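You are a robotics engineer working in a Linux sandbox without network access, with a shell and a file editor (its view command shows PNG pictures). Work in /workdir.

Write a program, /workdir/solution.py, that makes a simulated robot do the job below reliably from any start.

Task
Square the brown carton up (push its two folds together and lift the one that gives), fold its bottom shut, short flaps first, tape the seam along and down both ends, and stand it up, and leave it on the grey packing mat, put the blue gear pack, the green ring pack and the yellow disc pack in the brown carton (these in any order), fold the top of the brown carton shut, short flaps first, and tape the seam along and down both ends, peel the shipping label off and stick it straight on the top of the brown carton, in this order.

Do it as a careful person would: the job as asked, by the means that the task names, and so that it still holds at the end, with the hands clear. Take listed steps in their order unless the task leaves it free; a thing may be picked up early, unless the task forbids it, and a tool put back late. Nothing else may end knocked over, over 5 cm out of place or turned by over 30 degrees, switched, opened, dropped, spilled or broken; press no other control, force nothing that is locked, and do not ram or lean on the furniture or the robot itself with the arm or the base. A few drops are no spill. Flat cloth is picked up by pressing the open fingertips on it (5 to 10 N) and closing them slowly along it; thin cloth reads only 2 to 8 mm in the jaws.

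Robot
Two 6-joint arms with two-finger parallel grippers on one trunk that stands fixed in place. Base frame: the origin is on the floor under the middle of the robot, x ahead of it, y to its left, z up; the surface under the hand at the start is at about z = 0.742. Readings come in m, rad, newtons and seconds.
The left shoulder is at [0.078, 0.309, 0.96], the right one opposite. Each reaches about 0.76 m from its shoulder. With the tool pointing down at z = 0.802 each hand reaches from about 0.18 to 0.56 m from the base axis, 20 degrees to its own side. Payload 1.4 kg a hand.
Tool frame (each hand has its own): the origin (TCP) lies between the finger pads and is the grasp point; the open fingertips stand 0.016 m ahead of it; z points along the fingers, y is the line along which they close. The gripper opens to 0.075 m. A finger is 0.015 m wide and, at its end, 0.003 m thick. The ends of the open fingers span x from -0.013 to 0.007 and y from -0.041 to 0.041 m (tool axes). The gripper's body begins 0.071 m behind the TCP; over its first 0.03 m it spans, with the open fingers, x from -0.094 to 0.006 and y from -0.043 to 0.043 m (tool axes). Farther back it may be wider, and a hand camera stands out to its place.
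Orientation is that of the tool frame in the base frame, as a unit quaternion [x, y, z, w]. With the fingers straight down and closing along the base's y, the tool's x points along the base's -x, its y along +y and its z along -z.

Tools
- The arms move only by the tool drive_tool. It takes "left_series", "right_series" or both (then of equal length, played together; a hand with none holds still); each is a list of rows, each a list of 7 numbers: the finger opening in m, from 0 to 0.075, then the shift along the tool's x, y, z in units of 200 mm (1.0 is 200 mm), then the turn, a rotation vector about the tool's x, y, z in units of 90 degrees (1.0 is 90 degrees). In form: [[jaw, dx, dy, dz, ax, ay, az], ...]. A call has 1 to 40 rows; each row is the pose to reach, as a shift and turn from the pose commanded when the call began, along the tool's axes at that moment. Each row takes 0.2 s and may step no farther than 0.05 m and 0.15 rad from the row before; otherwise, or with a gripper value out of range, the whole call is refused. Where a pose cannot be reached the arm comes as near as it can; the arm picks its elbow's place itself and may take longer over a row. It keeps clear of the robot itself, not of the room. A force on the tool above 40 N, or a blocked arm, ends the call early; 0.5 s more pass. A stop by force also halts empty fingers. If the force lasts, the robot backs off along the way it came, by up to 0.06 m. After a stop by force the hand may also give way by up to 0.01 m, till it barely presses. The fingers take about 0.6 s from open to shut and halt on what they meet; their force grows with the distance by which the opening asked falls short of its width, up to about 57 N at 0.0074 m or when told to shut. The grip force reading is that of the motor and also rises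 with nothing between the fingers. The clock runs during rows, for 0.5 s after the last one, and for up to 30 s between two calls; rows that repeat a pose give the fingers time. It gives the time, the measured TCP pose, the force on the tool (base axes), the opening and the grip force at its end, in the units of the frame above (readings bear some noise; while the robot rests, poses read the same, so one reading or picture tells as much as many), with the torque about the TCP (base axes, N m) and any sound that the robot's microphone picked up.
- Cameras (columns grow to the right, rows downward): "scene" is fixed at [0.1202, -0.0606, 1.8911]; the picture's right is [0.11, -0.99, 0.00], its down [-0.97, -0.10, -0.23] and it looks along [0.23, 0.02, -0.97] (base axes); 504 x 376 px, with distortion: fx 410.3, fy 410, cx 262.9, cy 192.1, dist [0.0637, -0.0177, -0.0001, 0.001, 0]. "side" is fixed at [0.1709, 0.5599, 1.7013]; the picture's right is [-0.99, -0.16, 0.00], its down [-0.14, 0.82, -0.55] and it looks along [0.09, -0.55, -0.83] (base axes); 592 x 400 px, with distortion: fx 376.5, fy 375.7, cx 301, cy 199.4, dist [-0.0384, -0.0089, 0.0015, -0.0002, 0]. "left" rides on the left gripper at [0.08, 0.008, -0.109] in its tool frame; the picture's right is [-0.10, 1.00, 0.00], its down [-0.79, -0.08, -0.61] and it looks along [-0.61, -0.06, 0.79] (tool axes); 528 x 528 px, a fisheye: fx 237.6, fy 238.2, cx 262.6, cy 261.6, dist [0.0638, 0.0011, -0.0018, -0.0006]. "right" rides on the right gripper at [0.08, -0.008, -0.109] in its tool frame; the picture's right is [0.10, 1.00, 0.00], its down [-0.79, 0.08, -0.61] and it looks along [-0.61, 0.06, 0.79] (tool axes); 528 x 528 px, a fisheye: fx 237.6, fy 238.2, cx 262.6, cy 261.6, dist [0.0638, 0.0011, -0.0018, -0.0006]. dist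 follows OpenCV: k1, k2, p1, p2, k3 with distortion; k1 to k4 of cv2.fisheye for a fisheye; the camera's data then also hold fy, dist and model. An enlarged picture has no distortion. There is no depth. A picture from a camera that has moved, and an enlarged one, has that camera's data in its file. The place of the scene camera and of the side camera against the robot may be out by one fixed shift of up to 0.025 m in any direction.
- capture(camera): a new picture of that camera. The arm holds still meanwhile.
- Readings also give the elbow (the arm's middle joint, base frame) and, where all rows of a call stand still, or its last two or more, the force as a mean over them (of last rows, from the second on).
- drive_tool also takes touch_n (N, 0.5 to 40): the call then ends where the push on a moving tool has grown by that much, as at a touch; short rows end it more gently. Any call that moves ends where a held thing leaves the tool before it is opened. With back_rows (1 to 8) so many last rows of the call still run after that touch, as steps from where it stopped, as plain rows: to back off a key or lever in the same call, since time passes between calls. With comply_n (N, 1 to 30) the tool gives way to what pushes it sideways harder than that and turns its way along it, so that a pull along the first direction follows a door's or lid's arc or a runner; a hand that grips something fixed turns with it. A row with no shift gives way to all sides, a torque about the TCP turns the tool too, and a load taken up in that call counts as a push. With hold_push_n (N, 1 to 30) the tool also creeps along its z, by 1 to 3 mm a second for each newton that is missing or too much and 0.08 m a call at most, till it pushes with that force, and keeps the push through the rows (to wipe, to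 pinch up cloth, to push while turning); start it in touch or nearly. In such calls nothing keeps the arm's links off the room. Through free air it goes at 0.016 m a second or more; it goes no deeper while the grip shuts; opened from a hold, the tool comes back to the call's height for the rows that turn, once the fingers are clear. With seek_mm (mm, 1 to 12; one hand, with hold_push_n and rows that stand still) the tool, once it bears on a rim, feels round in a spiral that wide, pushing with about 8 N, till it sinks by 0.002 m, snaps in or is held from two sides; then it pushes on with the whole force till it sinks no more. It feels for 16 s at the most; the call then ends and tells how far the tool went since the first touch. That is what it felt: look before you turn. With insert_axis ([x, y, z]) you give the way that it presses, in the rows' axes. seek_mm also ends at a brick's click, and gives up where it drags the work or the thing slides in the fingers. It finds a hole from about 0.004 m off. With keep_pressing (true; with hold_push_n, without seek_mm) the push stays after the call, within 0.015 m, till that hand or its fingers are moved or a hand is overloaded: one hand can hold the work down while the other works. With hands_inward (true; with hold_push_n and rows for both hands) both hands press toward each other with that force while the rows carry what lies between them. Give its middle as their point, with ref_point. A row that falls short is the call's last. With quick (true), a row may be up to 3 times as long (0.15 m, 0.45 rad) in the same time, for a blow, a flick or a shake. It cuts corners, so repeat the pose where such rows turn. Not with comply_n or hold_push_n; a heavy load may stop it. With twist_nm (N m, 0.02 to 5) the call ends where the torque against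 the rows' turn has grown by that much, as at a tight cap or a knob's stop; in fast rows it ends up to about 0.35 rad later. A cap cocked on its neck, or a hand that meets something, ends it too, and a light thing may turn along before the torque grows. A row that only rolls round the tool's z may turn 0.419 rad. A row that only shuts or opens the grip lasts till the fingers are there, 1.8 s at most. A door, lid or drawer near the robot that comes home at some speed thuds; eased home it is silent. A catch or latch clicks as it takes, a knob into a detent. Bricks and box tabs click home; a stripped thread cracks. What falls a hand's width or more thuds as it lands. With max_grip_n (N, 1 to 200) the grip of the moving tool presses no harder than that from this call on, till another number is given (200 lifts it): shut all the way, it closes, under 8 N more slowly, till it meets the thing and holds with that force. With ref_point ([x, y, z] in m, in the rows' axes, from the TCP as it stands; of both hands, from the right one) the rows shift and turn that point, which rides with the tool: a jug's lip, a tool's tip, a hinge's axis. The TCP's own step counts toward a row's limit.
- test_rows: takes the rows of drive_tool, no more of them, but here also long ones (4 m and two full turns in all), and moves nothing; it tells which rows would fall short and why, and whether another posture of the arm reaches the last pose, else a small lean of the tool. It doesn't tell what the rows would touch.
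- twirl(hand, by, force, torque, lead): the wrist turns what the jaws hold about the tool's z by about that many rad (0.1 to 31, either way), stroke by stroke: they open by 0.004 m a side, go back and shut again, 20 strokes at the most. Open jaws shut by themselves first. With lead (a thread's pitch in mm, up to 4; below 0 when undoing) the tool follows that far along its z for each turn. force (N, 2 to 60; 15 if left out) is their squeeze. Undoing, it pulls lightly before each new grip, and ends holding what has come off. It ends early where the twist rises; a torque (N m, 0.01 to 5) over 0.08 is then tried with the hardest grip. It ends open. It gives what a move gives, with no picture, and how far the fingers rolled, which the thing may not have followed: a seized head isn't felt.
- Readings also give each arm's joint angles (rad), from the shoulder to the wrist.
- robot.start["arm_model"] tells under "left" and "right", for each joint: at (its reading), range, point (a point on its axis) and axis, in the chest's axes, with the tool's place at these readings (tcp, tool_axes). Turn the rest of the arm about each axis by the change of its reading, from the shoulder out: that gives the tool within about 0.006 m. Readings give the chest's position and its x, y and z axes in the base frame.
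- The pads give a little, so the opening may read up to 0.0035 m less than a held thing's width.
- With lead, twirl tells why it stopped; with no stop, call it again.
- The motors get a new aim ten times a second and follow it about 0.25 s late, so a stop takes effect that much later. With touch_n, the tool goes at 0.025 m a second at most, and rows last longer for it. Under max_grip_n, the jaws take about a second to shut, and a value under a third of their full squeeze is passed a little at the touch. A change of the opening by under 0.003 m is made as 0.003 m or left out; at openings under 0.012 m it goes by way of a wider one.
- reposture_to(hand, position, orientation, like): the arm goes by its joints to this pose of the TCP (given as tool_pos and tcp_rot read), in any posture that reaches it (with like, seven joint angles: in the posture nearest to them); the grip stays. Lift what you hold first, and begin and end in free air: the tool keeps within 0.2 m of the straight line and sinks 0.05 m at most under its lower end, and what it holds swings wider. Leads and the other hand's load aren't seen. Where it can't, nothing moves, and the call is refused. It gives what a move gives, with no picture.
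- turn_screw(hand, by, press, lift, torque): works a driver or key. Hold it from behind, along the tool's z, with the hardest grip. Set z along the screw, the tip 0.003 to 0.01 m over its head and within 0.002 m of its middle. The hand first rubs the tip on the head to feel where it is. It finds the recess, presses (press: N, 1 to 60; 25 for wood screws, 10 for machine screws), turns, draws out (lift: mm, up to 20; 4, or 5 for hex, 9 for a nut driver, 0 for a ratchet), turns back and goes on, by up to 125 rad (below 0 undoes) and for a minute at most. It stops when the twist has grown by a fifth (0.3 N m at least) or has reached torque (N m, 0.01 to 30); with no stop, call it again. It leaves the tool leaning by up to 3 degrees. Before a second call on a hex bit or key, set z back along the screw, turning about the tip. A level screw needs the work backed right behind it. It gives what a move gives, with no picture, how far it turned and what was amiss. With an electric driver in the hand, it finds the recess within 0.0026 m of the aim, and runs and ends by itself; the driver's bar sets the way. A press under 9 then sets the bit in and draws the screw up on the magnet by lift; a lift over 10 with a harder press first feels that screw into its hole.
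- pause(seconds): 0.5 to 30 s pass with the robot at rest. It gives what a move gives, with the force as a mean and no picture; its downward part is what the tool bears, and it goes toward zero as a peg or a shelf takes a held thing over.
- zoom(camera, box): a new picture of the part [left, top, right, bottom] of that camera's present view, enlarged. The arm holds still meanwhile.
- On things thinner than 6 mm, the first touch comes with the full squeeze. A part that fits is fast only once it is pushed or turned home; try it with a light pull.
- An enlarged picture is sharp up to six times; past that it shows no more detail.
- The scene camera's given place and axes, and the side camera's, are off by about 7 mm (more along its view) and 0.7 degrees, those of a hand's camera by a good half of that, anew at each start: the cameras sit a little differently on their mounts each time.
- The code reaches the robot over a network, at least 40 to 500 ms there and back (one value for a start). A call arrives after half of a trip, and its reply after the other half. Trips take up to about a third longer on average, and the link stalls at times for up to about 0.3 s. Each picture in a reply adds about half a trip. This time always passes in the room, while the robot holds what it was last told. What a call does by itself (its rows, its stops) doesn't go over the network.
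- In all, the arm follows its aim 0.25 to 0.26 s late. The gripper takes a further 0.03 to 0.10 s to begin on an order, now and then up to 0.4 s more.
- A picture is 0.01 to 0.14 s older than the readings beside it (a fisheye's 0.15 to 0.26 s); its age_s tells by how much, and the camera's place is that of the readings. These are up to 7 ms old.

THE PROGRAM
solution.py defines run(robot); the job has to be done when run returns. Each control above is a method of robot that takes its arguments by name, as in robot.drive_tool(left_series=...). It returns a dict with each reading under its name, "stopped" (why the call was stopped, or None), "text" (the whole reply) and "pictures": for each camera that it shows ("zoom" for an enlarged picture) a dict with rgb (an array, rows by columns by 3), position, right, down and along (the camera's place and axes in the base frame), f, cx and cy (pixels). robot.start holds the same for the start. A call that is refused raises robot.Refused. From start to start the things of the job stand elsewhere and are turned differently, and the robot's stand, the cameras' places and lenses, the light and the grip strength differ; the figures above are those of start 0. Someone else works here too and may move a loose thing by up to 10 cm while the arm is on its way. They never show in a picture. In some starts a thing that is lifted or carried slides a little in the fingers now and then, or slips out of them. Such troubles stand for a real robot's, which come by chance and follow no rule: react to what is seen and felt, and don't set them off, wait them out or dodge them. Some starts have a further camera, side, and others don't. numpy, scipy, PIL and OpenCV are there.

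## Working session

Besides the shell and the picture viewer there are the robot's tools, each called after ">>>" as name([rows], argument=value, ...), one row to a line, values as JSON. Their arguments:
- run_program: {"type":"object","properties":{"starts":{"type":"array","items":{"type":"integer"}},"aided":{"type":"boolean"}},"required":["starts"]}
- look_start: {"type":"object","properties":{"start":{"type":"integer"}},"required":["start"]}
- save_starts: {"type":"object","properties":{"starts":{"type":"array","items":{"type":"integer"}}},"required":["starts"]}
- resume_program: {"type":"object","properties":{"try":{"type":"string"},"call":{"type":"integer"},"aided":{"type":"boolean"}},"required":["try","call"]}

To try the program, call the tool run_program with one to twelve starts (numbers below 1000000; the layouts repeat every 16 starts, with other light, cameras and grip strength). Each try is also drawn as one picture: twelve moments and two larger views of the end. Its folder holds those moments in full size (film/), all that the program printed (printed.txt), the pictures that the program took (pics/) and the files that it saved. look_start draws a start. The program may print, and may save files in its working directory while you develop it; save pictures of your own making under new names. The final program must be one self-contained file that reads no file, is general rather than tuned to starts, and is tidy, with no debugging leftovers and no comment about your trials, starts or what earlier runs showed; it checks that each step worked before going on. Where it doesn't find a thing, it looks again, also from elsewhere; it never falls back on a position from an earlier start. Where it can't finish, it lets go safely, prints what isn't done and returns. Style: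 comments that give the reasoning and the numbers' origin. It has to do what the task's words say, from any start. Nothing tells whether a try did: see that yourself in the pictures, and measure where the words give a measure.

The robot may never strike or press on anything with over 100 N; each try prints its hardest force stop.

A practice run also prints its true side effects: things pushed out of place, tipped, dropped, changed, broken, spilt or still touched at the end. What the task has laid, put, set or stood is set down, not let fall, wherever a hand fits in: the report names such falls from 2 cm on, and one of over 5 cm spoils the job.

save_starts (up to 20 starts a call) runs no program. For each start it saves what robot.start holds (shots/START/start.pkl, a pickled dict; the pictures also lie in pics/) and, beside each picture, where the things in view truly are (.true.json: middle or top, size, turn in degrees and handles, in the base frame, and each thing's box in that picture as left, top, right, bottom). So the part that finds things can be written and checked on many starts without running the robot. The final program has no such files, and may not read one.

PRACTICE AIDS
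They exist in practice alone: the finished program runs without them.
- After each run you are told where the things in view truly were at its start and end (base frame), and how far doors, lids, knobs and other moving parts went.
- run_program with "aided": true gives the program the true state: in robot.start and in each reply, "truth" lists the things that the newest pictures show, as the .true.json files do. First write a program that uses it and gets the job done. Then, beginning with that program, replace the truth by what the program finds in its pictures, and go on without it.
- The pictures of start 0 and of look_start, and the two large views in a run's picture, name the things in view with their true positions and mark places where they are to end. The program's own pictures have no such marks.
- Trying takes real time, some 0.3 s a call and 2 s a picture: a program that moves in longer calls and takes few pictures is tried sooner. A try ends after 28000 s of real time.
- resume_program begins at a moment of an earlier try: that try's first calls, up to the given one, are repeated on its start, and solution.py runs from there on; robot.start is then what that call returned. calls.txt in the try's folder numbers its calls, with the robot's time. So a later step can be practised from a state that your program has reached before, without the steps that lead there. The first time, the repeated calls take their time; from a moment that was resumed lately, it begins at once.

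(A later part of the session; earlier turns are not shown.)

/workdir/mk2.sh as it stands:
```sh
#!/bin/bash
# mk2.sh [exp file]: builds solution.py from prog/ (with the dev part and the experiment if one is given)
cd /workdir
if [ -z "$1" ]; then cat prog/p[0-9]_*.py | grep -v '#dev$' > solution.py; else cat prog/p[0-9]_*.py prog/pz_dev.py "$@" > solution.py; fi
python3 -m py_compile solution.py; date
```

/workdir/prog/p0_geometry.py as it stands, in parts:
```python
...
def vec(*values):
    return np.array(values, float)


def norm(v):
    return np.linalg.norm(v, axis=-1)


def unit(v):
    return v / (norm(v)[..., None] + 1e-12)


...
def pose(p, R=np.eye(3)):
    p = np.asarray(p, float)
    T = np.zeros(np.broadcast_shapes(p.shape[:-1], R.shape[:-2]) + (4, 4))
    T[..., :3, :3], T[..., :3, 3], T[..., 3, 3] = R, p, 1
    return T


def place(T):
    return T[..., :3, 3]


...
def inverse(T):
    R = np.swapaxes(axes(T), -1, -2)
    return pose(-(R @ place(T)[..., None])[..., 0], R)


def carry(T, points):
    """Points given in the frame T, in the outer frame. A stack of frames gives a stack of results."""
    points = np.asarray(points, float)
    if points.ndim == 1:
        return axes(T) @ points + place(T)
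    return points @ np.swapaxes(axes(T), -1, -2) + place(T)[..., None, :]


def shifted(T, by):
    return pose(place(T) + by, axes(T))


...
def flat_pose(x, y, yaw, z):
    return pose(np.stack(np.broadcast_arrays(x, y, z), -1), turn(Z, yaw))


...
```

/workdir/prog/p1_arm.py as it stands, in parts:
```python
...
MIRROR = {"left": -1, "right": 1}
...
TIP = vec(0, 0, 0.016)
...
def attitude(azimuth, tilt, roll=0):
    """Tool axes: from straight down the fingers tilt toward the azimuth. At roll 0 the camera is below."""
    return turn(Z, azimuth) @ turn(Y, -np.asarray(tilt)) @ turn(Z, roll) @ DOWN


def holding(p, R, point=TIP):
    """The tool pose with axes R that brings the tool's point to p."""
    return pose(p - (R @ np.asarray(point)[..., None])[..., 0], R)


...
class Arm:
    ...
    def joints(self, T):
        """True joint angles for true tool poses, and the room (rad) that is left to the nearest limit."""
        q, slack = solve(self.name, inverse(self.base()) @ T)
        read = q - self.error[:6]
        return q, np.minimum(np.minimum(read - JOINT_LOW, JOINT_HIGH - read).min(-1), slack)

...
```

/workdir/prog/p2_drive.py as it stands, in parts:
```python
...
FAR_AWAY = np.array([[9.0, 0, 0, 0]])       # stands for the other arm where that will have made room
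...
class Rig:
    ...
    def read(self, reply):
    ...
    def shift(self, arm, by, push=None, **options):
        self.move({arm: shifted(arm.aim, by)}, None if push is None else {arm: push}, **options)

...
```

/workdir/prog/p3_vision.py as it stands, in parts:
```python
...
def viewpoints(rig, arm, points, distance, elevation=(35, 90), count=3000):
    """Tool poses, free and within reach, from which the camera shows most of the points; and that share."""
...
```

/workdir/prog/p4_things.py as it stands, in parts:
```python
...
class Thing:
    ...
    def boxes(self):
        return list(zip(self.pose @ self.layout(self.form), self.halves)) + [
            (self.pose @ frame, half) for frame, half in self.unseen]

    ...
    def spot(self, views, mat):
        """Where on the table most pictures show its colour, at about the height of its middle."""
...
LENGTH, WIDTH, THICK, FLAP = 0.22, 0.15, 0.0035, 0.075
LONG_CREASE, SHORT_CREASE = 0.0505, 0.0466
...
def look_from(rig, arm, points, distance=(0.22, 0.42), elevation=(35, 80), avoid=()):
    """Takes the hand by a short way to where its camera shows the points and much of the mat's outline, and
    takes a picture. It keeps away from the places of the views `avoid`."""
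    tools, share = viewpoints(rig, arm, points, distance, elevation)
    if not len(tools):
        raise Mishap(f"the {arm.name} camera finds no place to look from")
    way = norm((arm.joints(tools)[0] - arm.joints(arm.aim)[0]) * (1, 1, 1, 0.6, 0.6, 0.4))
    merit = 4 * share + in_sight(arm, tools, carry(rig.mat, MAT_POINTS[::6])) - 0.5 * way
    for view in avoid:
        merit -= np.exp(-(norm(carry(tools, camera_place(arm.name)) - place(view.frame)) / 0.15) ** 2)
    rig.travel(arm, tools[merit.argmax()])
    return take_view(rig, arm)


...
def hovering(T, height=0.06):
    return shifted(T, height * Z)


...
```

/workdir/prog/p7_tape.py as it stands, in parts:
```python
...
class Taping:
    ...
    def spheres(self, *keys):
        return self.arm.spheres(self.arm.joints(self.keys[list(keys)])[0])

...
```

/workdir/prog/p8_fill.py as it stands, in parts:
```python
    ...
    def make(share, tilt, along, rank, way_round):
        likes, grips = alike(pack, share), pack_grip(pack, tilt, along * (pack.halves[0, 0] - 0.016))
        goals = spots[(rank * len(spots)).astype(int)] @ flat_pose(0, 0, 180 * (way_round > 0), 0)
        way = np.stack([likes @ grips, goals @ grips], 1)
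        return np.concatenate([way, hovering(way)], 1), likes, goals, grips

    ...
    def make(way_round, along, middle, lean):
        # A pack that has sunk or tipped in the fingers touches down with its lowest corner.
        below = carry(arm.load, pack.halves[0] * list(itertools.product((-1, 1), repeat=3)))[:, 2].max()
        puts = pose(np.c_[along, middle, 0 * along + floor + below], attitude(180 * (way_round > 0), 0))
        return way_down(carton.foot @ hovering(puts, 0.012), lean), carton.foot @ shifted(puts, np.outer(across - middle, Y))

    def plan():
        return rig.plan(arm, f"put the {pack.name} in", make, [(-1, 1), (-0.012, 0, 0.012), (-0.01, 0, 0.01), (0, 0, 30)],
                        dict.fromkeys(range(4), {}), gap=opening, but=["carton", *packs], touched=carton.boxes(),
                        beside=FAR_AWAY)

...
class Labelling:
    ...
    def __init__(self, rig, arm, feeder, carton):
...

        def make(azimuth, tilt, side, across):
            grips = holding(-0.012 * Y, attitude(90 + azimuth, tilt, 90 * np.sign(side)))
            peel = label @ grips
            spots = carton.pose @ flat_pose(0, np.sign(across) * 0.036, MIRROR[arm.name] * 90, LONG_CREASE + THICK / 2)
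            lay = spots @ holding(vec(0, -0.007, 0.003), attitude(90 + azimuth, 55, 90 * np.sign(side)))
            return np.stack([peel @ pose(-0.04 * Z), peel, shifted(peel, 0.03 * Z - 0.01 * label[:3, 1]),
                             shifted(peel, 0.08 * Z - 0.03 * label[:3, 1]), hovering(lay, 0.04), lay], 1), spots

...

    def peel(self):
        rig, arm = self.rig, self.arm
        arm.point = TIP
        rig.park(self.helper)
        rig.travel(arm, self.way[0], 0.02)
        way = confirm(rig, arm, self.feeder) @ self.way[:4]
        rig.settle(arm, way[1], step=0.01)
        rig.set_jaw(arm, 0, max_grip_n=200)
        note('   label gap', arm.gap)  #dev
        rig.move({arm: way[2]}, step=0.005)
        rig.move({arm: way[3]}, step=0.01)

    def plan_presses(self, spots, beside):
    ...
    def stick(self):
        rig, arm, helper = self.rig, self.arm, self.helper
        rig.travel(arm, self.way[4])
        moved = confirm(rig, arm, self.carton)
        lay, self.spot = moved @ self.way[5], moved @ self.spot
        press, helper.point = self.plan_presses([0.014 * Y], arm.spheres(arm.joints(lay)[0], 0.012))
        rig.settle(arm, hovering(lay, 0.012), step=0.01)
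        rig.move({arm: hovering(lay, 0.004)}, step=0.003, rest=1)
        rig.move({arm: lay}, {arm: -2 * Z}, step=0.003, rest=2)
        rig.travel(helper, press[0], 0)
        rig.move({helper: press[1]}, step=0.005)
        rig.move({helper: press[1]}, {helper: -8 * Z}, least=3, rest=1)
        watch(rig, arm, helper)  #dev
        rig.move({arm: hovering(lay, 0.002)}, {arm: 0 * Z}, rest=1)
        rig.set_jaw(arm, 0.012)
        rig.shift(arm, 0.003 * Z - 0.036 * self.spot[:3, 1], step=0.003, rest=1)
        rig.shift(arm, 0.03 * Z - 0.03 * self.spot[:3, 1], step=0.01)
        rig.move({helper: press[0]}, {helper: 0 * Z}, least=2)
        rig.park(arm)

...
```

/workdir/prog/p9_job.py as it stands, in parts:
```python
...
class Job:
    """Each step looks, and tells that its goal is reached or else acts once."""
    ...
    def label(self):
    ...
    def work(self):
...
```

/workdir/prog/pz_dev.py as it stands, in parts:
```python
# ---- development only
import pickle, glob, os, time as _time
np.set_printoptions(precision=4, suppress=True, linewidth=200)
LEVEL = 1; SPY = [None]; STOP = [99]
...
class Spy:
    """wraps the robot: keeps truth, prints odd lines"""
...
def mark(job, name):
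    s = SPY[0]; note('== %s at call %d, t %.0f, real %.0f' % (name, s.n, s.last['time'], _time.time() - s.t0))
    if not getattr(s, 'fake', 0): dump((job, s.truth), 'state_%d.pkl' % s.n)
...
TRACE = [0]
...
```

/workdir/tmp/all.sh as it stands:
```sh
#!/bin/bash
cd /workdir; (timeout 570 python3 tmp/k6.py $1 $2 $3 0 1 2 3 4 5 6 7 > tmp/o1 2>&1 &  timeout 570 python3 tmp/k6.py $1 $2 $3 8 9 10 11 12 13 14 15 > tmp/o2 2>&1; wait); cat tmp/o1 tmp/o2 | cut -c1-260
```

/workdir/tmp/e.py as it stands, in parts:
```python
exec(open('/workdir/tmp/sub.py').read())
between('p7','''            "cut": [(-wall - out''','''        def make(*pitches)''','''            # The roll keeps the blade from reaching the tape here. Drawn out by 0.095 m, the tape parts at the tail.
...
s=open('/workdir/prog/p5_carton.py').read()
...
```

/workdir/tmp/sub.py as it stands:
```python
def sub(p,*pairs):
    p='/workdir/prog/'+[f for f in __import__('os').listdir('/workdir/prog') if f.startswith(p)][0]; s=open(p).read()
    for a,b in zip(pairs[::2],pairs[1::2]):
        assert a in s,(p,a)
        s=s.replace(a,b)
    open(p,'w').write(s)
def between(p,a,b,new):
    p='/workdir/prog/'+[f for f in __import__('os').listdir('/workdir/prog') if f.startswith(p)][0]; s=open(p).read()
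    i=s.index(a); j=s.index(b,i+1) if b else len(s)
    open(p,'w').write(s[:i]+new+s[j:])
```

```bash
cd /workdir; python3 - <<'EOF'
exec(open('/workdir/tmp/sub.py').read())
sub('p4','''    tools, share = viewpoints(rig, arm, points, distance, elevation)
    if not len(tools):
        raise''','''    for farther in (0, 0.08, 0.2):
        tools, share = viewpoints(rig, arm, points, np.add(distance, farther), np.subtract(elevation, (50 * farther, 0)))
        if len(tools) > 3:
            break
    else:
        raise''')
between('p8','        def make(azimuth, tilt, side, across):','    def peel','''        def make(along, azimuth, tilt, side, across):
            pinches, roll = np.outer(along, X) - 0.012 * Y, 90 * np.sign(side)
            peel = label @ holding(pinches, attitude(90 + azimuth, tilt, roll))
            spots = carton.pose @ flat_pose(0, np.sign(across) * 0.036, MIRROR[arm.name] * 90, LONG_CREASE + THICK / 2)
            # The label curls a little toward the fingers, so these land 0.005 m nearer to its middle.
            lay = spots @ holding(pinches + vec(0, 0.005, 0.003), attitude(90 + azimuth, 55, roll))
            return np.stack([peel @ pose(-0.04 * Z), peel, shifted(peel, 0.03 * Z - 0.01 * label[:3, 1]),
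                             shifted(peel, 0.08 * Z - 0.03 * label[:3, 1]), hovering(lay, 0.04), lay], 1), spots

        self.way, self.spot = rig.plan(
            arm, "peel the label", make, [(-0.02, 0, 0.02), (-50, 0, 50), (45, 60, 80), (-1, 1), (-1, 1)],
            {0: {}, 1: {"touched": feeder.boxes()[:1], "but": ["feeder"]}, 3: {}, 4: {},
             5: {"gap": 0, "touched": carton.boxes(), "but": ["carton"], "tip": 0.05}}, gap=0.02, beside=FAR_AWAY)

''')
sub('p8','''        press, helper.point = self.plan_presses([0.014 * Y], arm.spheres(arm.joints(lay)[0], 0.012))
''','''        spheres, ahead = arm.spheres(arm.joints(lay)[0], 0.012), unit(lay[:3, 2] * (1, 1, 0))
        press, helper.point = self.plan_presses([carry(inverse(self.spot), carry(lay, TIP) + 0.021 * ahead) * (1, 1, 0)],
                                                spheres[norm(spheres[:, :3] - place(lay)) > 0.03])
''','''rig.shift(arm, 0.003 * Z - 0.036 * self.spot[:3, 1], step=0.003, rest=1)''','''rig.shift(arm, 0.003 * Z - 0.036 * ahead, step=0.003, rest=1)''',
'''0.03 * Z - 0.03 * self.spot[:3, 1], step''','''0.03 * Z - 0.03 * ahead, step''')
EOF
tmp/all.sh 1 21 22 | grep -v gap;  tmp/all.sh 1 19 20 | grep -v "hold the carton"
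```

```text
0 [420 -160 794] 1:[1.00] 21:[0.90] 22:[0.82 1.00] 23:[] 2s
1 [420 -210 794] 1:[] 21:[0.90] 22:[0.84 1.00] 23:[] 1s
2 [420 -210 794] 1:[1.00] 21:[0.90] 22:[0.82 1.00] 23:[] 2s
3 [420 -120 794] 1:[1.00] 21:[0.90] 22:[0.83 1.00] 23:[] 2s
4 [510 -160 794] 1:[1.00] 21:[0.87] 22:[0.81 1.00] 23:[] 1s
   plan l bring the blue pack -3.26 [1 60 1 4 0] 2:reach
5 [460 -260 794] 1:[-3.26 1.00] 21:[0.78] 22:[0.84 1.00] 23:[] 2s
6 [420 -160 794] 1:[] 21:[0.90] 22:[0.83 1.00] 23:[] 1s
7 [510 -210 794] 1:[1.00] 21:[0.90] 22:[0.82 1.00] 23:[] 1s
8 [420 -120 794] 1:[1.00] 21:[0.90] 22:[0.83 1.00] 23:[] 2s
9 [420 -160 794] 1:[] 21:[0.90] 22:[0.83 1.00] 23:[] 1s
10 [420 -90 794] 1:[] 21:[0.90] 22:[0.83 1.00] 23:[] 1s
11 [420 -160 794] 1:[1.00] 21:[0.90] 22:[0.83 1.00] 23:[] 2s
12 [420 -160 794] 1:[1.00] 21:[0.90] 22:[0.82 1.00] 23:[] 2s
13 [420 -120 794] 1:[1.00] 21:[0.90] 22:[0.86 1.00] 23:[] 2s
   plan l peel the label -0.05 [18 -28 63 1 -1] 0:j6+ 1:carton4#75=0 3:j6+ 4:reach
   plan r peel the label 0.03 [3 -50 60 269 1] 4:j6- 5:j6-
14 [420 -210 794] 1:[1.00] the right hand has no room to peel the label 2s
15 [420 -160 794] 1:[1.00] 21:[0.52] 22:[0.84 1.00] 23:[] 2s
0 [420 -160 794] 1:[1.00] 20:[1.00 1.00 0.61] 21:[] 3s
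1 [420 -210 794] 1:[] 20:[1.00 1.00 0.17] 21:[] 3s
2 [420 -210 794] 1:[1.00] 20:[1.00 1.00 0.18] 21:[] 4s
3 [420 -120 794] 1:[1.00] 20:[1.00 0.95 1.00 0.76] 21:[1.00] 3s
4 [510 -160 794] 1:[1.00] 20:[1.00 1.00 1.00 0.95] 21:[1.00] 2s
   plan l bring the blue pack -3.26 [1 60 1 4 0] 2:reach
5 [460 -260 794] 1:[-3.26 1.00] 20:[1.00 1.00 1.00 0.30] 21:[1.00] 3s
6 [420 -160 794] 1:[] 20:[1.00 1.00 0.50] 21:[] 3s
7 [510 -210 794] 1:[1.00] 20:[1.00 1.00 1.00 0.53] 21:[0.98] 2s
8 [420 -120 794] 1:[1.00] 20:[1.00 0.95 1.00 0.76] 21:[1.00] 3s
9 [420 -160 794] 1:[] 20:[1.00 1.00 0.99 0.53] 21:[1.00] 3s
10 [420 -90 794] 1:[] 20:[1.00 0.54 1.00 0.71] 21:[1.00] 2s
11 [420 -160 794] 1:[1.00] 20:[1.00 1.00 1.00 0.59] 21:[1.00] 4s
12 [420 -160 794] 1:[1.00] 20:[1.00 0.99 1.00 0.55] 21:[1.00] 3s
13 [420 -120 794] 1:[1.00] 20:[1.00 0.95 1.00 0.76] 21:[1.00] 3s
14 [420 -210 794] 1:[1.00] 20:[1.00 1.00 0.18] 21:[] 4s
15 [420 -160 794] 1:[1.00] 20:[1.00 1.00 0.61] 21:[] 3s
```

```bash
cd /workdir; python3 - <<'EOF'
exec(open('/workdir/tmp/sub.py').read())
sub('p8','def make(along, azimuth, tilt, side, across):','def make(along, azimuth, tilt, side, across, way_round):',
'''            spots = carton.pose @ flat_pose(0, np.sign(across) * 0.036, MIRROR[arm.name] * 90, LONG_CREASE + THICK / 2)
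''','''            spots = carton.pose @ flat_pose(0, np.sign(across) * 0.036, np.sign(way_round) * 90, LONG_CREASE + THICK / 2)
''','''(-50, 0, 50), (45, 60, 80), (-1, 1), (-1, 1)],''','''(-75, 0, 75), (45, 60, 80), (-1, 1), (-1, 1), (-1, 1)],''')
sub('pz',"s.last['time'], _time.time() - s.t0))","s.last['time'], _time.time() - s.t0)); sys.stdout.flush()","import pickle, glob,","import sys, pickle, glob,")
EOF
python3 tmp/k6.py 3 21 22 14 15 5 0 | grep -v gap
cat > exp/g1.py <<'EOF'

def run(robot):
    global LEVEL; LEVEL=1; TRACE[:]=[0]
    Job(Spy(robot)).work()
EOF
./mk2.sh exp/g1.py
```

```text
   plan l bring the green pack 1.00 [231 -15 296 0 47]
   plan l peel the label -0.13 [8 -27 64 0 -1 -1] 0:j6+ 1:carton4#75=-2 3:j6+ 4:reach
   plan r peel the label 0.77 [3 -58 49 0 0 277] 1:T0#18=6
   plan l press the label 0.41 [-79 40 132] 0:arm22#12 1:arm23#13
   plan l press the label 1.00 [-48 39 80]
14 [420 -210 794] 1:[1.00] 21:[-0.13 0.77] 22:[0.41 1.00] 23:[] 2s
   plan l bring the blue pack 1.00 [0 10 0 0 63]
   plan l peel the label 0.51 [2 -29 57 1 -0 -1] 0:j6+ 1:carton6#75=12 3:j6+ 4:reach
   plan r press the label 0.76 [2 32 -82] 0:arm34#12 1:arm33#13
   plan r press the label 1.00 [20 25 106]
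15 [420 -160 794] 1:[1.00] 21:[0.51] 22:[0.76 1.00] 23:[] 2s
   plan l bring the blue pack -3.26 [1 60 1 4 0] 2:reach
   plan r bring the blue pack 1.00 [262 41 -1 246 160]
   plan l peel the label 0.78 [1 -1 64 202 -116 -151] 0:j6+ 1:carton3#75=16 3:j6+
   plan r press the label 0.80 [4 24 -86] 0:arm34#1 1:arm34#13
   plan r press the label 1.00 [-48 25 -17]
5 [460 -260 794] 1:[-3.26 1.00] 21:[0.78] 22:[0.80 1.00] 23:[] 2s
   plan l bring the blue pack 1.00 [0 10 0 0 63]
   plan l peel the label 0.90 [-1 2 61 0 232 -135] 5:T6#15=12
   plan r press the label 0.84 [48 31 -90] 0:arm35#21 1:arm35#13
   plan r press the label 1.00 [119 25 159]
0 [420 -160 794] 1:[1.00] 21:[0.90] 22:[0.84 1.00] 23:[] 2s
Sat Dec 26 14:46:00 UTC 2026
```

>>> run_program(starts=[18,19,21], aided=true)

```text
start 18: the program ran to its end; ended at 365 s after 187 calls; force stops 0; side effects: none; picture: runs/094_start18/film.png
truly, at the start (base frame, m): brown carton middle [0.45, -0.28, 0.744], turned -101.0 degrees; grey packing mat top [0.385, -0.3, 0.742], turned -90.0 degrees; blue gear pack middle [0.442, -0.063, 0.755], turned -12.0 degrees; brown carton inside top [0.406, -0.272, 0.82], turned -101.0 degrees; green ring pack middle [0.429, 0.231, 0.755], turned 88.0 degrees; yellow disc pack middle [0.406, 0.057, 0.754], turned 133.0 degrees; shipping label middle [0.552, -0.006, 0.815], turned -116.0 degrees; brown carton left bottom flap middle [0.373, -0.23, 0.75], turned to 0.0 degrees (shut 90.0, open 0.0); brown carton front bottom flap middle [0.363, -0.263, 0.744], turned to 0.0 degrees (shut 90.0, open 0.0); brown carton left wall middle [0.457, -0.246, 0.75], turned to 2.0 degrees (shut 90.0, open 0.0); brown carton back bottom flap middle [0.334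, -0.41, 0.753], turned to 0.0 degrees (shut 90.0, open 0.0); brown carton right bottom flap middle [0.331, -0.446, 0.746], turned to -0.0 degrees (shut 90.0, open 0.0); brown carton back wall middle [0.421, -0.427, 0.753], turned to 178.0 degrees (shut 90.0, open 0.0); brown carton left top flap middle [0.54, -0.262, 0.75], turned to 0.0 degrees (shut 90.0, open 0.0); brown carton front top flap middle [0.537, -0.297, 0.744], turned to 0.0 degrees (shut 90.0, open 0.0); brown carton right wall middle [0.415, -0.462, 0.746], turned to 2.0 degrees (shut 90.0, open 0.0)
truly, at the end (base frame, m): grey packing mat top [0.385, -0.3, 0.742], turned -90.0 degrees; blue gear pack middle [0.268, 0.125, 0.754], turned -89.0 degrees; brown carton inside top [0.423, -0.157, 0.82], turned -107.0 degrees; green ring pack middle [0.429, 0.231, 0.755], turned 88.0 degrees; yellow disc pack middle [0.406, 0.057, 0.754], turned 133.0 degrees; shipping label middle [0.552, -0.006, 0.815], turned -116.0 degrees; brown carton left bottom flap middle [0.395, -0.112, 0.75], turned to 0.3 degrees (shut 90.0, open 0.0); brown carton left wall middle [0.476, -0.137, 0.75], turned to 2.0 degrees (shut 90.0, open 0.0); brown carton front bottom flap middle [0.381, -0.144, 0.744], turned to 0.1 degrees (shut 90.0, open 0.0); brown carton right wall middle [0.411, -0.347, 0.746], turned to 2.0 degrees (shut 90.0, open 0.0); brown carton left top flap middle [0.557, -0.162, 0.75], turned to 0.0 degrees (shut 90.0, open 0.0); brown carton right top flap middle [0.492, -0.372, 0.746], turned to -0.0 degrees (shut 90.0, open 0.0); red tape gun middle [0.369, -0.641, 0.769], turned 10.0 degrees; brown carton front top flap middle [0.551, -0.197, 0.744], turned to -0.0 degrees (shut 90.0, open 0.0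); brown carton back wall middle [0.421, -0.314, 0.753], turned to 178.0 degrees (shut 90.0, open 0.0); brown carton back top flap middle [0.506, -0.34, 0.753], turned to 0.0 degrees (shut 90.0, open 0.0)
truly, parts that move: brown carton left bottom flap turns from 90 (shut) to 0 (open) degrees: 0 at the start, 0 to 0.4 on the way, 0.3 at the end; brown carton front bottom flap turns from 90 (shut) to 0 (open) degrees: 0 at the start, 0 to 0.1 on the way, 0.1 at the end; brown carton left wall turns from 90 (shut) to 0 (open) degrees: 2 at the start, 2 to 2 on the way, 2 at the end; brown carton back bottom flap turns from 90 (shut) to 0 (open) degrees: 0 at the start, 0 to 0 on the way, 0 at the end; brown carton right bottom flap turns from 90 (shut) to 0 (open) degrees: -0 at the start, -0 to -0 on the way, -0 at the end; brown carton back wall turns from 90 (shut) to 0 (open) degrees: 178 at the start, 178 to 178 on the way, 178 at the end; brown carton left top flap turns from 90 (shut) to 0 (open) degrees: 0 at the start, 0 to 0 on the way, 0 at the end; brown carton front top flap turns from 90 (shut) to 0 (open) degrees: 0 at the start, 0 to 0 on the way, -0 at the end
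nd the things at call 31, t 58, real 81
  saw 33 blue pack 1.00 [446 -69 756] yaw 167.7 [] moved [2 -0 -1] [-0.2 0.1 -0.3]
  saw 36 blue pack 0.99 [446 -69 754] yaw -11.8 [] moved [-0 -0 -2] [-0.2 -0.0 0.5]
  saw 44 blue pack 0.95 [4 0 13] yaw -179.5 [] moved [3 1 0] [0.3 -0.6 0.1]
== make room at call 51, t 100, real 131
   plan r slide the carton -0.32 [52 16 -172] 1:gun4#13=-3
  saw 67 carton 0.87 [449 -287 821] yaw -104.3 [2 -1 -1 -1 -1 0 0 -0 -1] moved [21 2 0] [-0.1 -0.2 -8.3]
      err [-1.0 0.8 -0.2] 0.1 bbf=0 fbf=-0 lbf=0 rbf=-0 btf=0 ftf=0 ltf=0 rtf=-0 bw=178 lw=2 rw=2
  saw 82 carton 0.91 [450 -276 821] yaw -104.3 [2 -1 -0 -1 -0 0 0 -0 -0] moved [22 14 0] [0.1 -0.1 -8.3]
      err [-0.0 12.3 0.0] 0.1 bbf=0 fbf=0 lbf=0 rbf=-0 btf=0 ftf=0 ltf=0 rtf=-0 bw=178 lw=2 rw=2
  saw 96 carton 0.92 [453 -264 822] yaw -103.8 [2 -0 -1 -1 0 -0 0 -0 -0] moved [25 26 1] [-0.0 -0.1 -7.8]
      err [2.1 24.6 0.8] 0.6 bbf=0 fbf=0 lbf=0 rbf=-0 btf=0 ftf=0 ltf=0 rtf=-0 bw=178 lw=2 rw=2
  saw 113 carton 0.88 [453 -256 821] yaw -104.2 [2 -1 1 -1 0 -0 1 -0 -1] moved [25 34 1] [-0.1 0.0 -8.2]
      err [3.1 32.1 0.5] 0.2 bbf=0 fbf=0 lbf=0 rbf=-0 btf=0 ftf=0 ltf=0 rtf=-0 bw=178 lw=2 rw=2
  saw 130 carton 0.96 [450 -253 822] yaw -105.4 [2 -2 2 -1 0 -0 2 -0 -1] moved [22 36 1] [-0.3 -0.1 -9.4]
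      err [1.7 34.1 0.5] -1.0 bbf=0 fbf=0 lbf=0 rbf=-0 btf=0 ftf=0 ltf=0 rtf=-0 bw=178 lw=2 rw=2
  saw 145 carton 0.92 [448 -253 822] yaw -105.9 [2 -1 4 -1 -1 0 2 -1 -0] moved [20 36 2] [0.2 -0.0 -9.9]
      err [0.2 34.8 1.6] -1.5 bbf=0 fbf=0 lbf=0 rbf=-0 btf=0 ftf=0 ltf=0 rtf=-0 bw=178 lw=2 rw=2
  saw 162 carton 0.94 [448 -250 822] yaw -106.6 [2 -1 4 -1 -0 0 2 -0 -1] moved [20 39 1] [-0.1 -0.0 -10.6]
      err [0.7 37.2 0.7] -2.1 bbf=0 fbf=0 lbf=0 rbf=-0 btf=0 ftf=-0 ltf=0 rtf=-0 bw=178 lw=2 rw=2
  saw 176 carton 0.96 [446 -249 822] yaw -107.1 [2 -2 4 -2 -0 0 2 -1 -0] moved [18 40 1] [0.1 -0.1 -11.1]
      err [-0.4 37.8 1.0] -2.7 bbf=0 fbf=0 lbf=0 rbf=-0 btf=0 ftf=-0 ltf=0 rtf=-0 bw=178 lw=2 rw=2
Not done: slide the flat carton into reach; square the carton up; stand it on its top; fold the left bottom flap; fold the right bottom flap; fold the front bottom flap; fold the back bottom flap; tape the bottom; lay the gun aside; stand the carton up; put the green pack in; put the blue pack in; put the yellow pack in; fold the left top flap; fold the right top flap; fold the front top flap; fold the back top flap; tape the top; put the gun back; stick the label on; draw the hands clear

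start 19: the program ran to its end; ended at 650 s after 317 calls; force stops 0; side effects: none; picture: runs/094_start19/film.png
truly, at the start (base frame, m): brown carton middle [0.476, -0.088, 0.744], turned -76.0 degrees; grey packing mat top [0.485, -0.2, 0.742], turned -90.0 degrees; blue gear pack middle [0.498, 0.085, 0.754], turned -175.0 degrees; brown carton inside top [0.432, -0.099, 0.82], turned -76.0 degrees; green ring pack middle [0.328, 0.078, 0.755], turned 153.0 degrees; yellow disc pack middle [0.386, 0.29, 0.754], turned -104.0 degrees; shipping label middle [0.665, 0.059, 0.815], turned -75.0 degrees; brown carton left bottom flap middle [0.385, -0.074, 0.75], turned to 0.0 degrees (shut 90.0, open 0.0); brown carton front bottom flap middle [0.389, -0.109, 0.744], turned to 0.0 degrees (shut 90.0, open 0.0); brown carton left wall middle [0.467, -0.054, 0.75], turned to 2.0 degrees (shut 90.0, open 0.0); brown carton back bottom flap middle [0.425, -0.255, 0.753], turned to 0.0 degrees (shut 90.0, open 0.0); brown carton right bottom flap middle [0.437, -0.288, 0.746], turned to -0.0 degrees (shut 90.0, open 0.0); brown carton back wall middle [0.511, -0.234, 0.753], turned to 178.0 degrees (shut 90.0, open 0.0); brown carton left top flap middle [0.55, -0.034, 0.75], turned to 0.0 degrees (shut 90.0, open 0.0); brown carton front top flap middle [0.562, -0.067, 0.744], turned to 0.0 degrees (shut 90.0, open 0.0); brown carton right wall middle [0.519, -0.268, 0.746], turned to 2.0 degrees (shut 90.0, open 0.0)
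truly, at the end (base frame, m): brown carton middle [0.281, -0.091, 0.868], turned -118.0 degrees; grey packing mat top [0.485, -0.2, 0.742], turned -90.0 degrees; blue gear pack middle [0.465, 0.146, 0.754], turned 67.0 degrees; brown carton inside top [0.349, -0.127, 0.913], turned -118.0 degrees; green ring pack middle [0.328, 0.078, 0.755], turned 153.0 degrees; yellow disc pack middle [0.386, 0.29, 0.754], turned -104.0 degrees; shipping label middle [0.665, 0.059, 0.815], turned -75.0 degrees; brown carton right wall middle [0.299, -0.223, 0.868], turned to 92.4 degrees (shut 90.0, open 0.0); brown carton right bottom flap middle [0.315, -0.189, 0.911], turned to 96.7 degrees (shut 90.0, open 0.0); brown carton right top flap middle [0.299, -0.223, 0.784], turned to -0.0 degrees (shut 90.0, open 0.0); red tape gun middle [0.469, -0.541, 0.769], turned 10.0 degrees; brown carton back bottom flap middle [0.42, -0.156, 0.957], turned to 1.5 degrees (shut 90.0, open 0.0); brown carton front bottom flap middle [0.306, -0.104, 0.945], turned to 46.4 degrees (shut 90.0, open 0.0); brown carton back wall middle [0.42, -0.157, 0.868], turned to 87.6 degrees (shut 90.0, open 0.0); brown carton back top flap middle [0.421, -0.157, 0.78], turned to -0.6 degrees (shut 90.0, open 0.0); brown carton left bottom flap middle [0.387, -0.059, 0.912], turned to 95.4 degrees (shut 90.0, open 0.0)
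truly, parts that move: brown carton left bottom flap turns from 90 (shut) to 0 (open) degrees: 0 at the start, 0 to 172 on the way, 95.4 at the end; brown carton front bottom flap turns from 90 (shut) to 0 (open) degrees: 0 at the start, -4.1 to 90.6 on the way, 46.4 at the end; brown carton left wall turns from 90 (shut) to 0 (open) degrees: 2 at the start, 2 to 92.4 on the way, 92.4 at the end; brown carton back bottom flap turns from 90 (shut) to 0 (open) degrees: 0 at the start, -15.8 to 7.6 on the way, 1.5 at the end; brown carton right bottom flap turns from 90 (shut) to 0 (open) degrees: -0 at the start, -0 to 172 on the way, 96.7 at the end; brown carton back wall turns from 90 (shut) to 0 (open) degrees: 178 at the start, 45 to 178 on the way, 87.6 at the end; brown carton left top flap turns from 90 (shut) to 0 (open) degrees: 0 at the start, 0 to 0 on the way, 0 at the end; brown carton front top flap turns from 90 (shut) to 0 (open) degrees: 0 at the start, -3.4 to 11.2 on the way, 1.9 at the end
j6- 8:j4+
Trouble with the step 'tape the bottom': the left hand has no room to carry the carton.
  saw 281 carton 0.64 [358 -131 870] yaw 62.7 [92 43 95 47 105 -1 -1 1 -0] moved [-0 -1 0] [0.0 -0.0 0.1]
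      err [0.0 -1.6 2.7] 0.7 bbf=2 fbf=46 lbf=95 rbf=97 btf=-1 ftf=2 ltf=0 rtf=-0 bw=88 lw=92 rw=92
   plan l carry the carton -2.27 [-54 40 131] 0:reach 8:j4+
   plan l carry the carton -2.27 [-55 40 153] 0:reach 8:j4+
Trouble with the step 'tape the bottom': the left hand has no room to carry the carton.
  saw 289 carton 0.61 [358 -130 870] yaw 62.5 [92 43 95 47 105 -1 -0 2 -0] moved [0 1 -0] [-0.0 0.1 -0.3]
      err [0.2 -0.6 2.7] 0.4 bbf=2 fbf=46 lbf=95 rbf=97 btf=-1 ftf=2 ltf=0 rtf=-0 bw=88 lw=92 rw=92
   plan l carry the carton -2.25 [-54 40 132] 0:reach 8:j4+
   plan l carry the carton -2.24 [-53 40 131] 0:reach 8:j4+
Trouble with the step 'tape the bottom': the left hand has no room to carry the carton.
  saw 297 carton 0.59 [358 -130 870] yaw 62.5 [92 43 95 47 105 -1 -0 2 0] moved [-0 0 -0] [-0.1 -0.1 0.0]
      err [-0.3 -0.7 2.5] 0.4 bbf=2 fbf=46 lbf=95 rbf=97 btf=-1 ftf=2 ltf=0 rtf=-0 bw=88 lw=92 rw=92
   plan l carry the carton -2.23 [-53 40 129] 0:reach 1:j6- 5:j6- 8:j4+
   plan l carry the carton -2.25 [-53 40 132] 0:reach 8:j4+
Trouble with the step 'tape the bottom': the left hand has no room to carry the carton.
  saw 305 carton 0.60 [358 -130 870] yaw 62.3 [93 44 95 46 105 -1 -0 2 0] moved [0 0 0] [-0.3 0.1 -0.2]
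      err [0.1 -0.3 2.7] 0.2 bbf=2 fbf=46 lbf=95 rbf=97 btf=-1 ftf=2 ltf=0 rtf=-0 bw=88 lw=92 rw=92
   plan l carry the carton -2.22 [-53 40 129] 0:reach 1:j6- 5:j6- 8:j4+
   plan l carry the carton -2.21 [-53 40 129] 0:reach 1:j6- 5:j6- 8:j4+
Trouble with the step 'tape the bottom': the left hand has no room to carry the carton.
  saw 313 carton 0.71 [359 -130 871] yaw 62.5 [92 43 95 46 104 -1 -1 2 0] moved [1 -0 0] [-0.2 0.1 0.2]
      err [0.9 -0.1 2.9] 0.4 bbf=2 fbf=46 lbf=95 rbf=97 btf=-1 ftf=2 ltf=0 rtf=-0 bw=88 lw=92 rw=92
   plan l carry the carton -2.22 [-54 40 151] 0:reach 8:j4+
   plan l carry the carton -2.24 [-54 40 151] 8:j4+
Trouble with the step 'tape the bottom': the left hand has no room to carry the carton.
Not done: tape the bottom; lay the gun aside; stand the carton up; put the green pack in; put the blue pack in; put the yellow pack in; fold the left top flap; fold the right top flap; fold the front top flap; fold the back top flap; tape the top; put the gun back; stick the label on; draw the hands clear

start 21: the program ran to its end; ended at 1084 s after 522 calls; force stops 0; side effects: none; picture: runs/094_start21/film.png
truly, at the start (base frame, m): brown carton middle [0.535, -0.275, 0.744], turned -90.0 degrees; grey packing mat top [0.535, -0.35, 0.742], turned -90.0 degrees; blue gear pack middle [0.576, -0.059, 0.754], turned 70.0 degrees; brown carton inside top [0.49, -0.275, 0.82], turned -90.0 degrees; green ring pack middle [0.374, -0.03, 0.755], turned 34.0 degrees; yellow disc pack middle [0.514, 0.106, 0.754], turned 22.0 degrees; shipping label middle [0.631, -0.04, 0.815], turned -90.0 degrees; brown carton front bottom flap middle [0.446, -0.275, 0.744], turned to 0.0 degrees (shut 90.0, open 0.0); brown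 carton left bottom flap middle [0.45, -0.24, 0.75], turned to 0.0 degrees (shut 90.0, open 0.0); brown carton back bottom flap middle [0.446, -0.425, 0.753], turned to 0.0 degrees (shut 90.0, open 0.0); brown carton right bottom flap middle [0.45, -0.46, 0.746], turned to -0.0 degrees (shut 90.0, open 0.0); brown carton left wall middle [0.535, -0.24, 0.75], turned to 2.0 degrees (shut 90.0, open 0.0); brown carton back wall middle [0.535, -0.425, 0.753], turned to 178.0 degrees (shut 90.0, open 0.0); brown carton right wall middle [0.535, -0.46, 0.746], turned to 2.0 degrees (shut 90.0, open 0.0); brown carton left top flap middle [0.62, -0.24, 0.75], turned to 0.0 degrees (shut 90.0, open 0.0); brown carton front top flap middle [0.624, -0.275, 0.744], turned to 0.0 degrees (shut 90.0, open 0.0)
truly, at the end (base frame, m): brown carton middle [0.438, -0.312, 0.868], turned -50.0 degrees; grey packing mat top [0.535, -0.35, 0.742], turned -90.0 degrees; blue gear pack middle [0.354, 0.102, 0.754], turned 136.0 degrees; brown carton inside top [0.497, -0.263, 0.913], turned -50.0 degrees; green ring pack middle [0.374, -0.03, 0.755], turned 34.0 degrees; yellow disc pack middle [0.514, 0.106, 0.754], turned 22.0 degrees; shipping label middle [0.631, -0.04, 0.815], turned -90.0 degrees; brown carton front bottom flap middle [0.468, -0.287, 0.919], turned to 90.2 degrees (shut 90.0, open 0.0); brown carton left bottom flap middle [0.451, -0.209, 0.914], turned to 90.9 degrees (shut 90.0, open 0.0); brown carton right bottom flap middle [0.548, -0.322, 0.907], turned to 102.1 degrees (shut 90.0, open 0.0); brown carton front top flap middle [0.438, -0.312, 0.78], turned to -0.5 degrees (shut 90.0, open 0.0); red tape gun middle [0.416, -0.66, 0.769], turned 30.0 degrees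; brown carton right wall middle [0.571, -0.351, 0.868], turned to 87.4 degrees (shut 90.0, open 0.0); brown carton back bottom flap middle [0.531, -0.243, 0.918], turned to 90.3 degrees (shut 90.0, open 0.0); brown carton left wall middle [0.428, -0.179, 0.868], turned to 87.4 degrees (shut 90.0, open 0.0); brown carton right top flap middle [0.57, -0.352, 0.783], turned to 0.0 degrees (shut 90.0, open 0.0)
truly, parts that move: brown carton front bottom flap turns from 90 (shut) to 0 (open) degrees: 0 at the start, -5.9 to 90.3 on the way, 90.2 at the end; brown carton left bottom flap turns from 90 (shut) to 0 (open) degrees: 0 at the start, -1.5 to 172 on the way, 90.9 at the end; brown carton back bottom flap turns from 90 (shut) to 0 (open) degrees: 0 at the start, -19 to 90.4 on the way, 90.3 at the end; brown carton right bottom flap turns from 90 (shut) to 0 (open) degrees: -0 at the start, -0 to 172 on the way, 102.1 at the end; brown carton left wall turns from 90 (shut) to 0 (open) degrees: 2 at the start, 2 to 90.4 on the way, 87.4 at the end; brown carton back wall turns from 90 (shut) to 0 (open) degrees: 178 at the start, 45 to 178 on the way, 92.6 at the end; brown carton right wall turns from 90 (shut) to 0 (open) degrees: 2 at the start, 2 to 135 on the way, 87.4 at the end; brown carton left top flap turns from 90 (shut) to 0 (open) degrees: 0 at the start, 0 to 1.3 on the way, 0.9 at the end
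carry the carton -0.63 [-55 40 172] 0:reach 7:j6+
Trouble with the step 'put the green pack in': the right hand has no room to carry the carton.
  saw 475 carton 0.58 [498 -268 794] yaw -51.2 [88 -0 -1 -2 -0 90 101 90 104] moved [-0 -0 0] [-0.1 0.2 -0.1]
      err [-0.2 -2.2 -73.1] -0.9 bbf=90 fbf=90 lbf=91 rbf=102 btf=9 ftf=-0 ltf=1 rtf=0 bw=93 lw=87 rw=87
   plan r carry the carton -0.63 [-55 40 172] 0:reach 7:j6+
   plan r carry the carton -0.65 [-55 40 172] 0:reach 7:j6+
Trouble with the step 'put the green pack in': the right hand has no room to carry the carton.
  saw 484 carton 0.63 [498 -268 794] yaw -50.9 [88 1 0 -1 -1 90 101 90 104] moved [0 1 -1] [0.2 -0.4 0.3]
      err [0.2 -1.7 -74.3] -0.6 bbf=90 fbf=90 lbf=91 rbf=102 btf=9 ftf=-0 ltf=1 rtf=0 bw=93 lw=87 rw=87
   plan r carry the carton -0.64 [-55 40 172] 0:reach 7:j6+
   plan r carry the carton -0.67 [-55 41 172] 0:reach 7:j6+
Trouble with the step 'put the green pack in': the right hand has no room to carry the carton.
  saw 500 carton 0.69 [496 -267 795] yaw 129.4 [87 -0 -2 -1 -0 90 101 90 104] moved [-2 0 2] [0.0 -0.9 -179.7]
      err [-2.2 -1.0 -72.1] -0.3 bbf=90 fbf=90 lbf=91 rbf=102 btf=9 ftf=-0 ltf=1 rtf=0 bw=93 lw=87 rw=87
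   plan l carry the carton -19.90 [55 40 -62] 0:reach
   plan l carry the carton -19.90 [55 40 -62] 0:reach
Trouble with the step 'put the green pack in': the left hand has no room to carry the carton.
  saw 509 carton 0.58 [498 -268 794] yaw 129.1 [88 -1 -1 -0 0 90 101 89 104] moved [2 -0 -1] [-0.1 -0.4 -0.2]
      err [-0.3 -1.6 -73.6] -0.6 bbf=90 fbf=90 lbf=91 rbf=102 btf=9 ftf=-0 ltf=1 rtf=0 bw=93 lw=87 rw=87
   plan l carry the carton -19.91 [55 40 -61] 0:reach
   plan l carry the carton -19.91 [55 40 -62] 0:reach
Trouble with the step 'put the green pack in': the left hand has no room to carry the carton.
  saw 518 carton 0.60 [498 -268 794] yaw 129.0 [88 -1 -1 1 -0 90 101 89 104] moved [0 -0 -0] [0.2 -0.4 -0.1]
      err [0.4 -2.0 -74.4] -0.6 bbf=90 fbf=90 lbf=91 rbf=102 btf=9 ftf=-0 ltf=1 rtf=0 bw=93 lw=87 rw=87
   plan l carry the carton -19.89 [55 40 -62] 0:reach
   plan l carry the carton -19.89 [55 40 -62] 0:reach
Trouble with the step 'put the green pack in': the left hand has no room to carry the carton.
Not done: put the green pack in; put the blue pack in; put the yellow pack in; fold the left top flap; fold the right top flap; fold the front top flap; fold the back top flap; tape the top; put the gun back; stick the label on; draw the hands clear
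```

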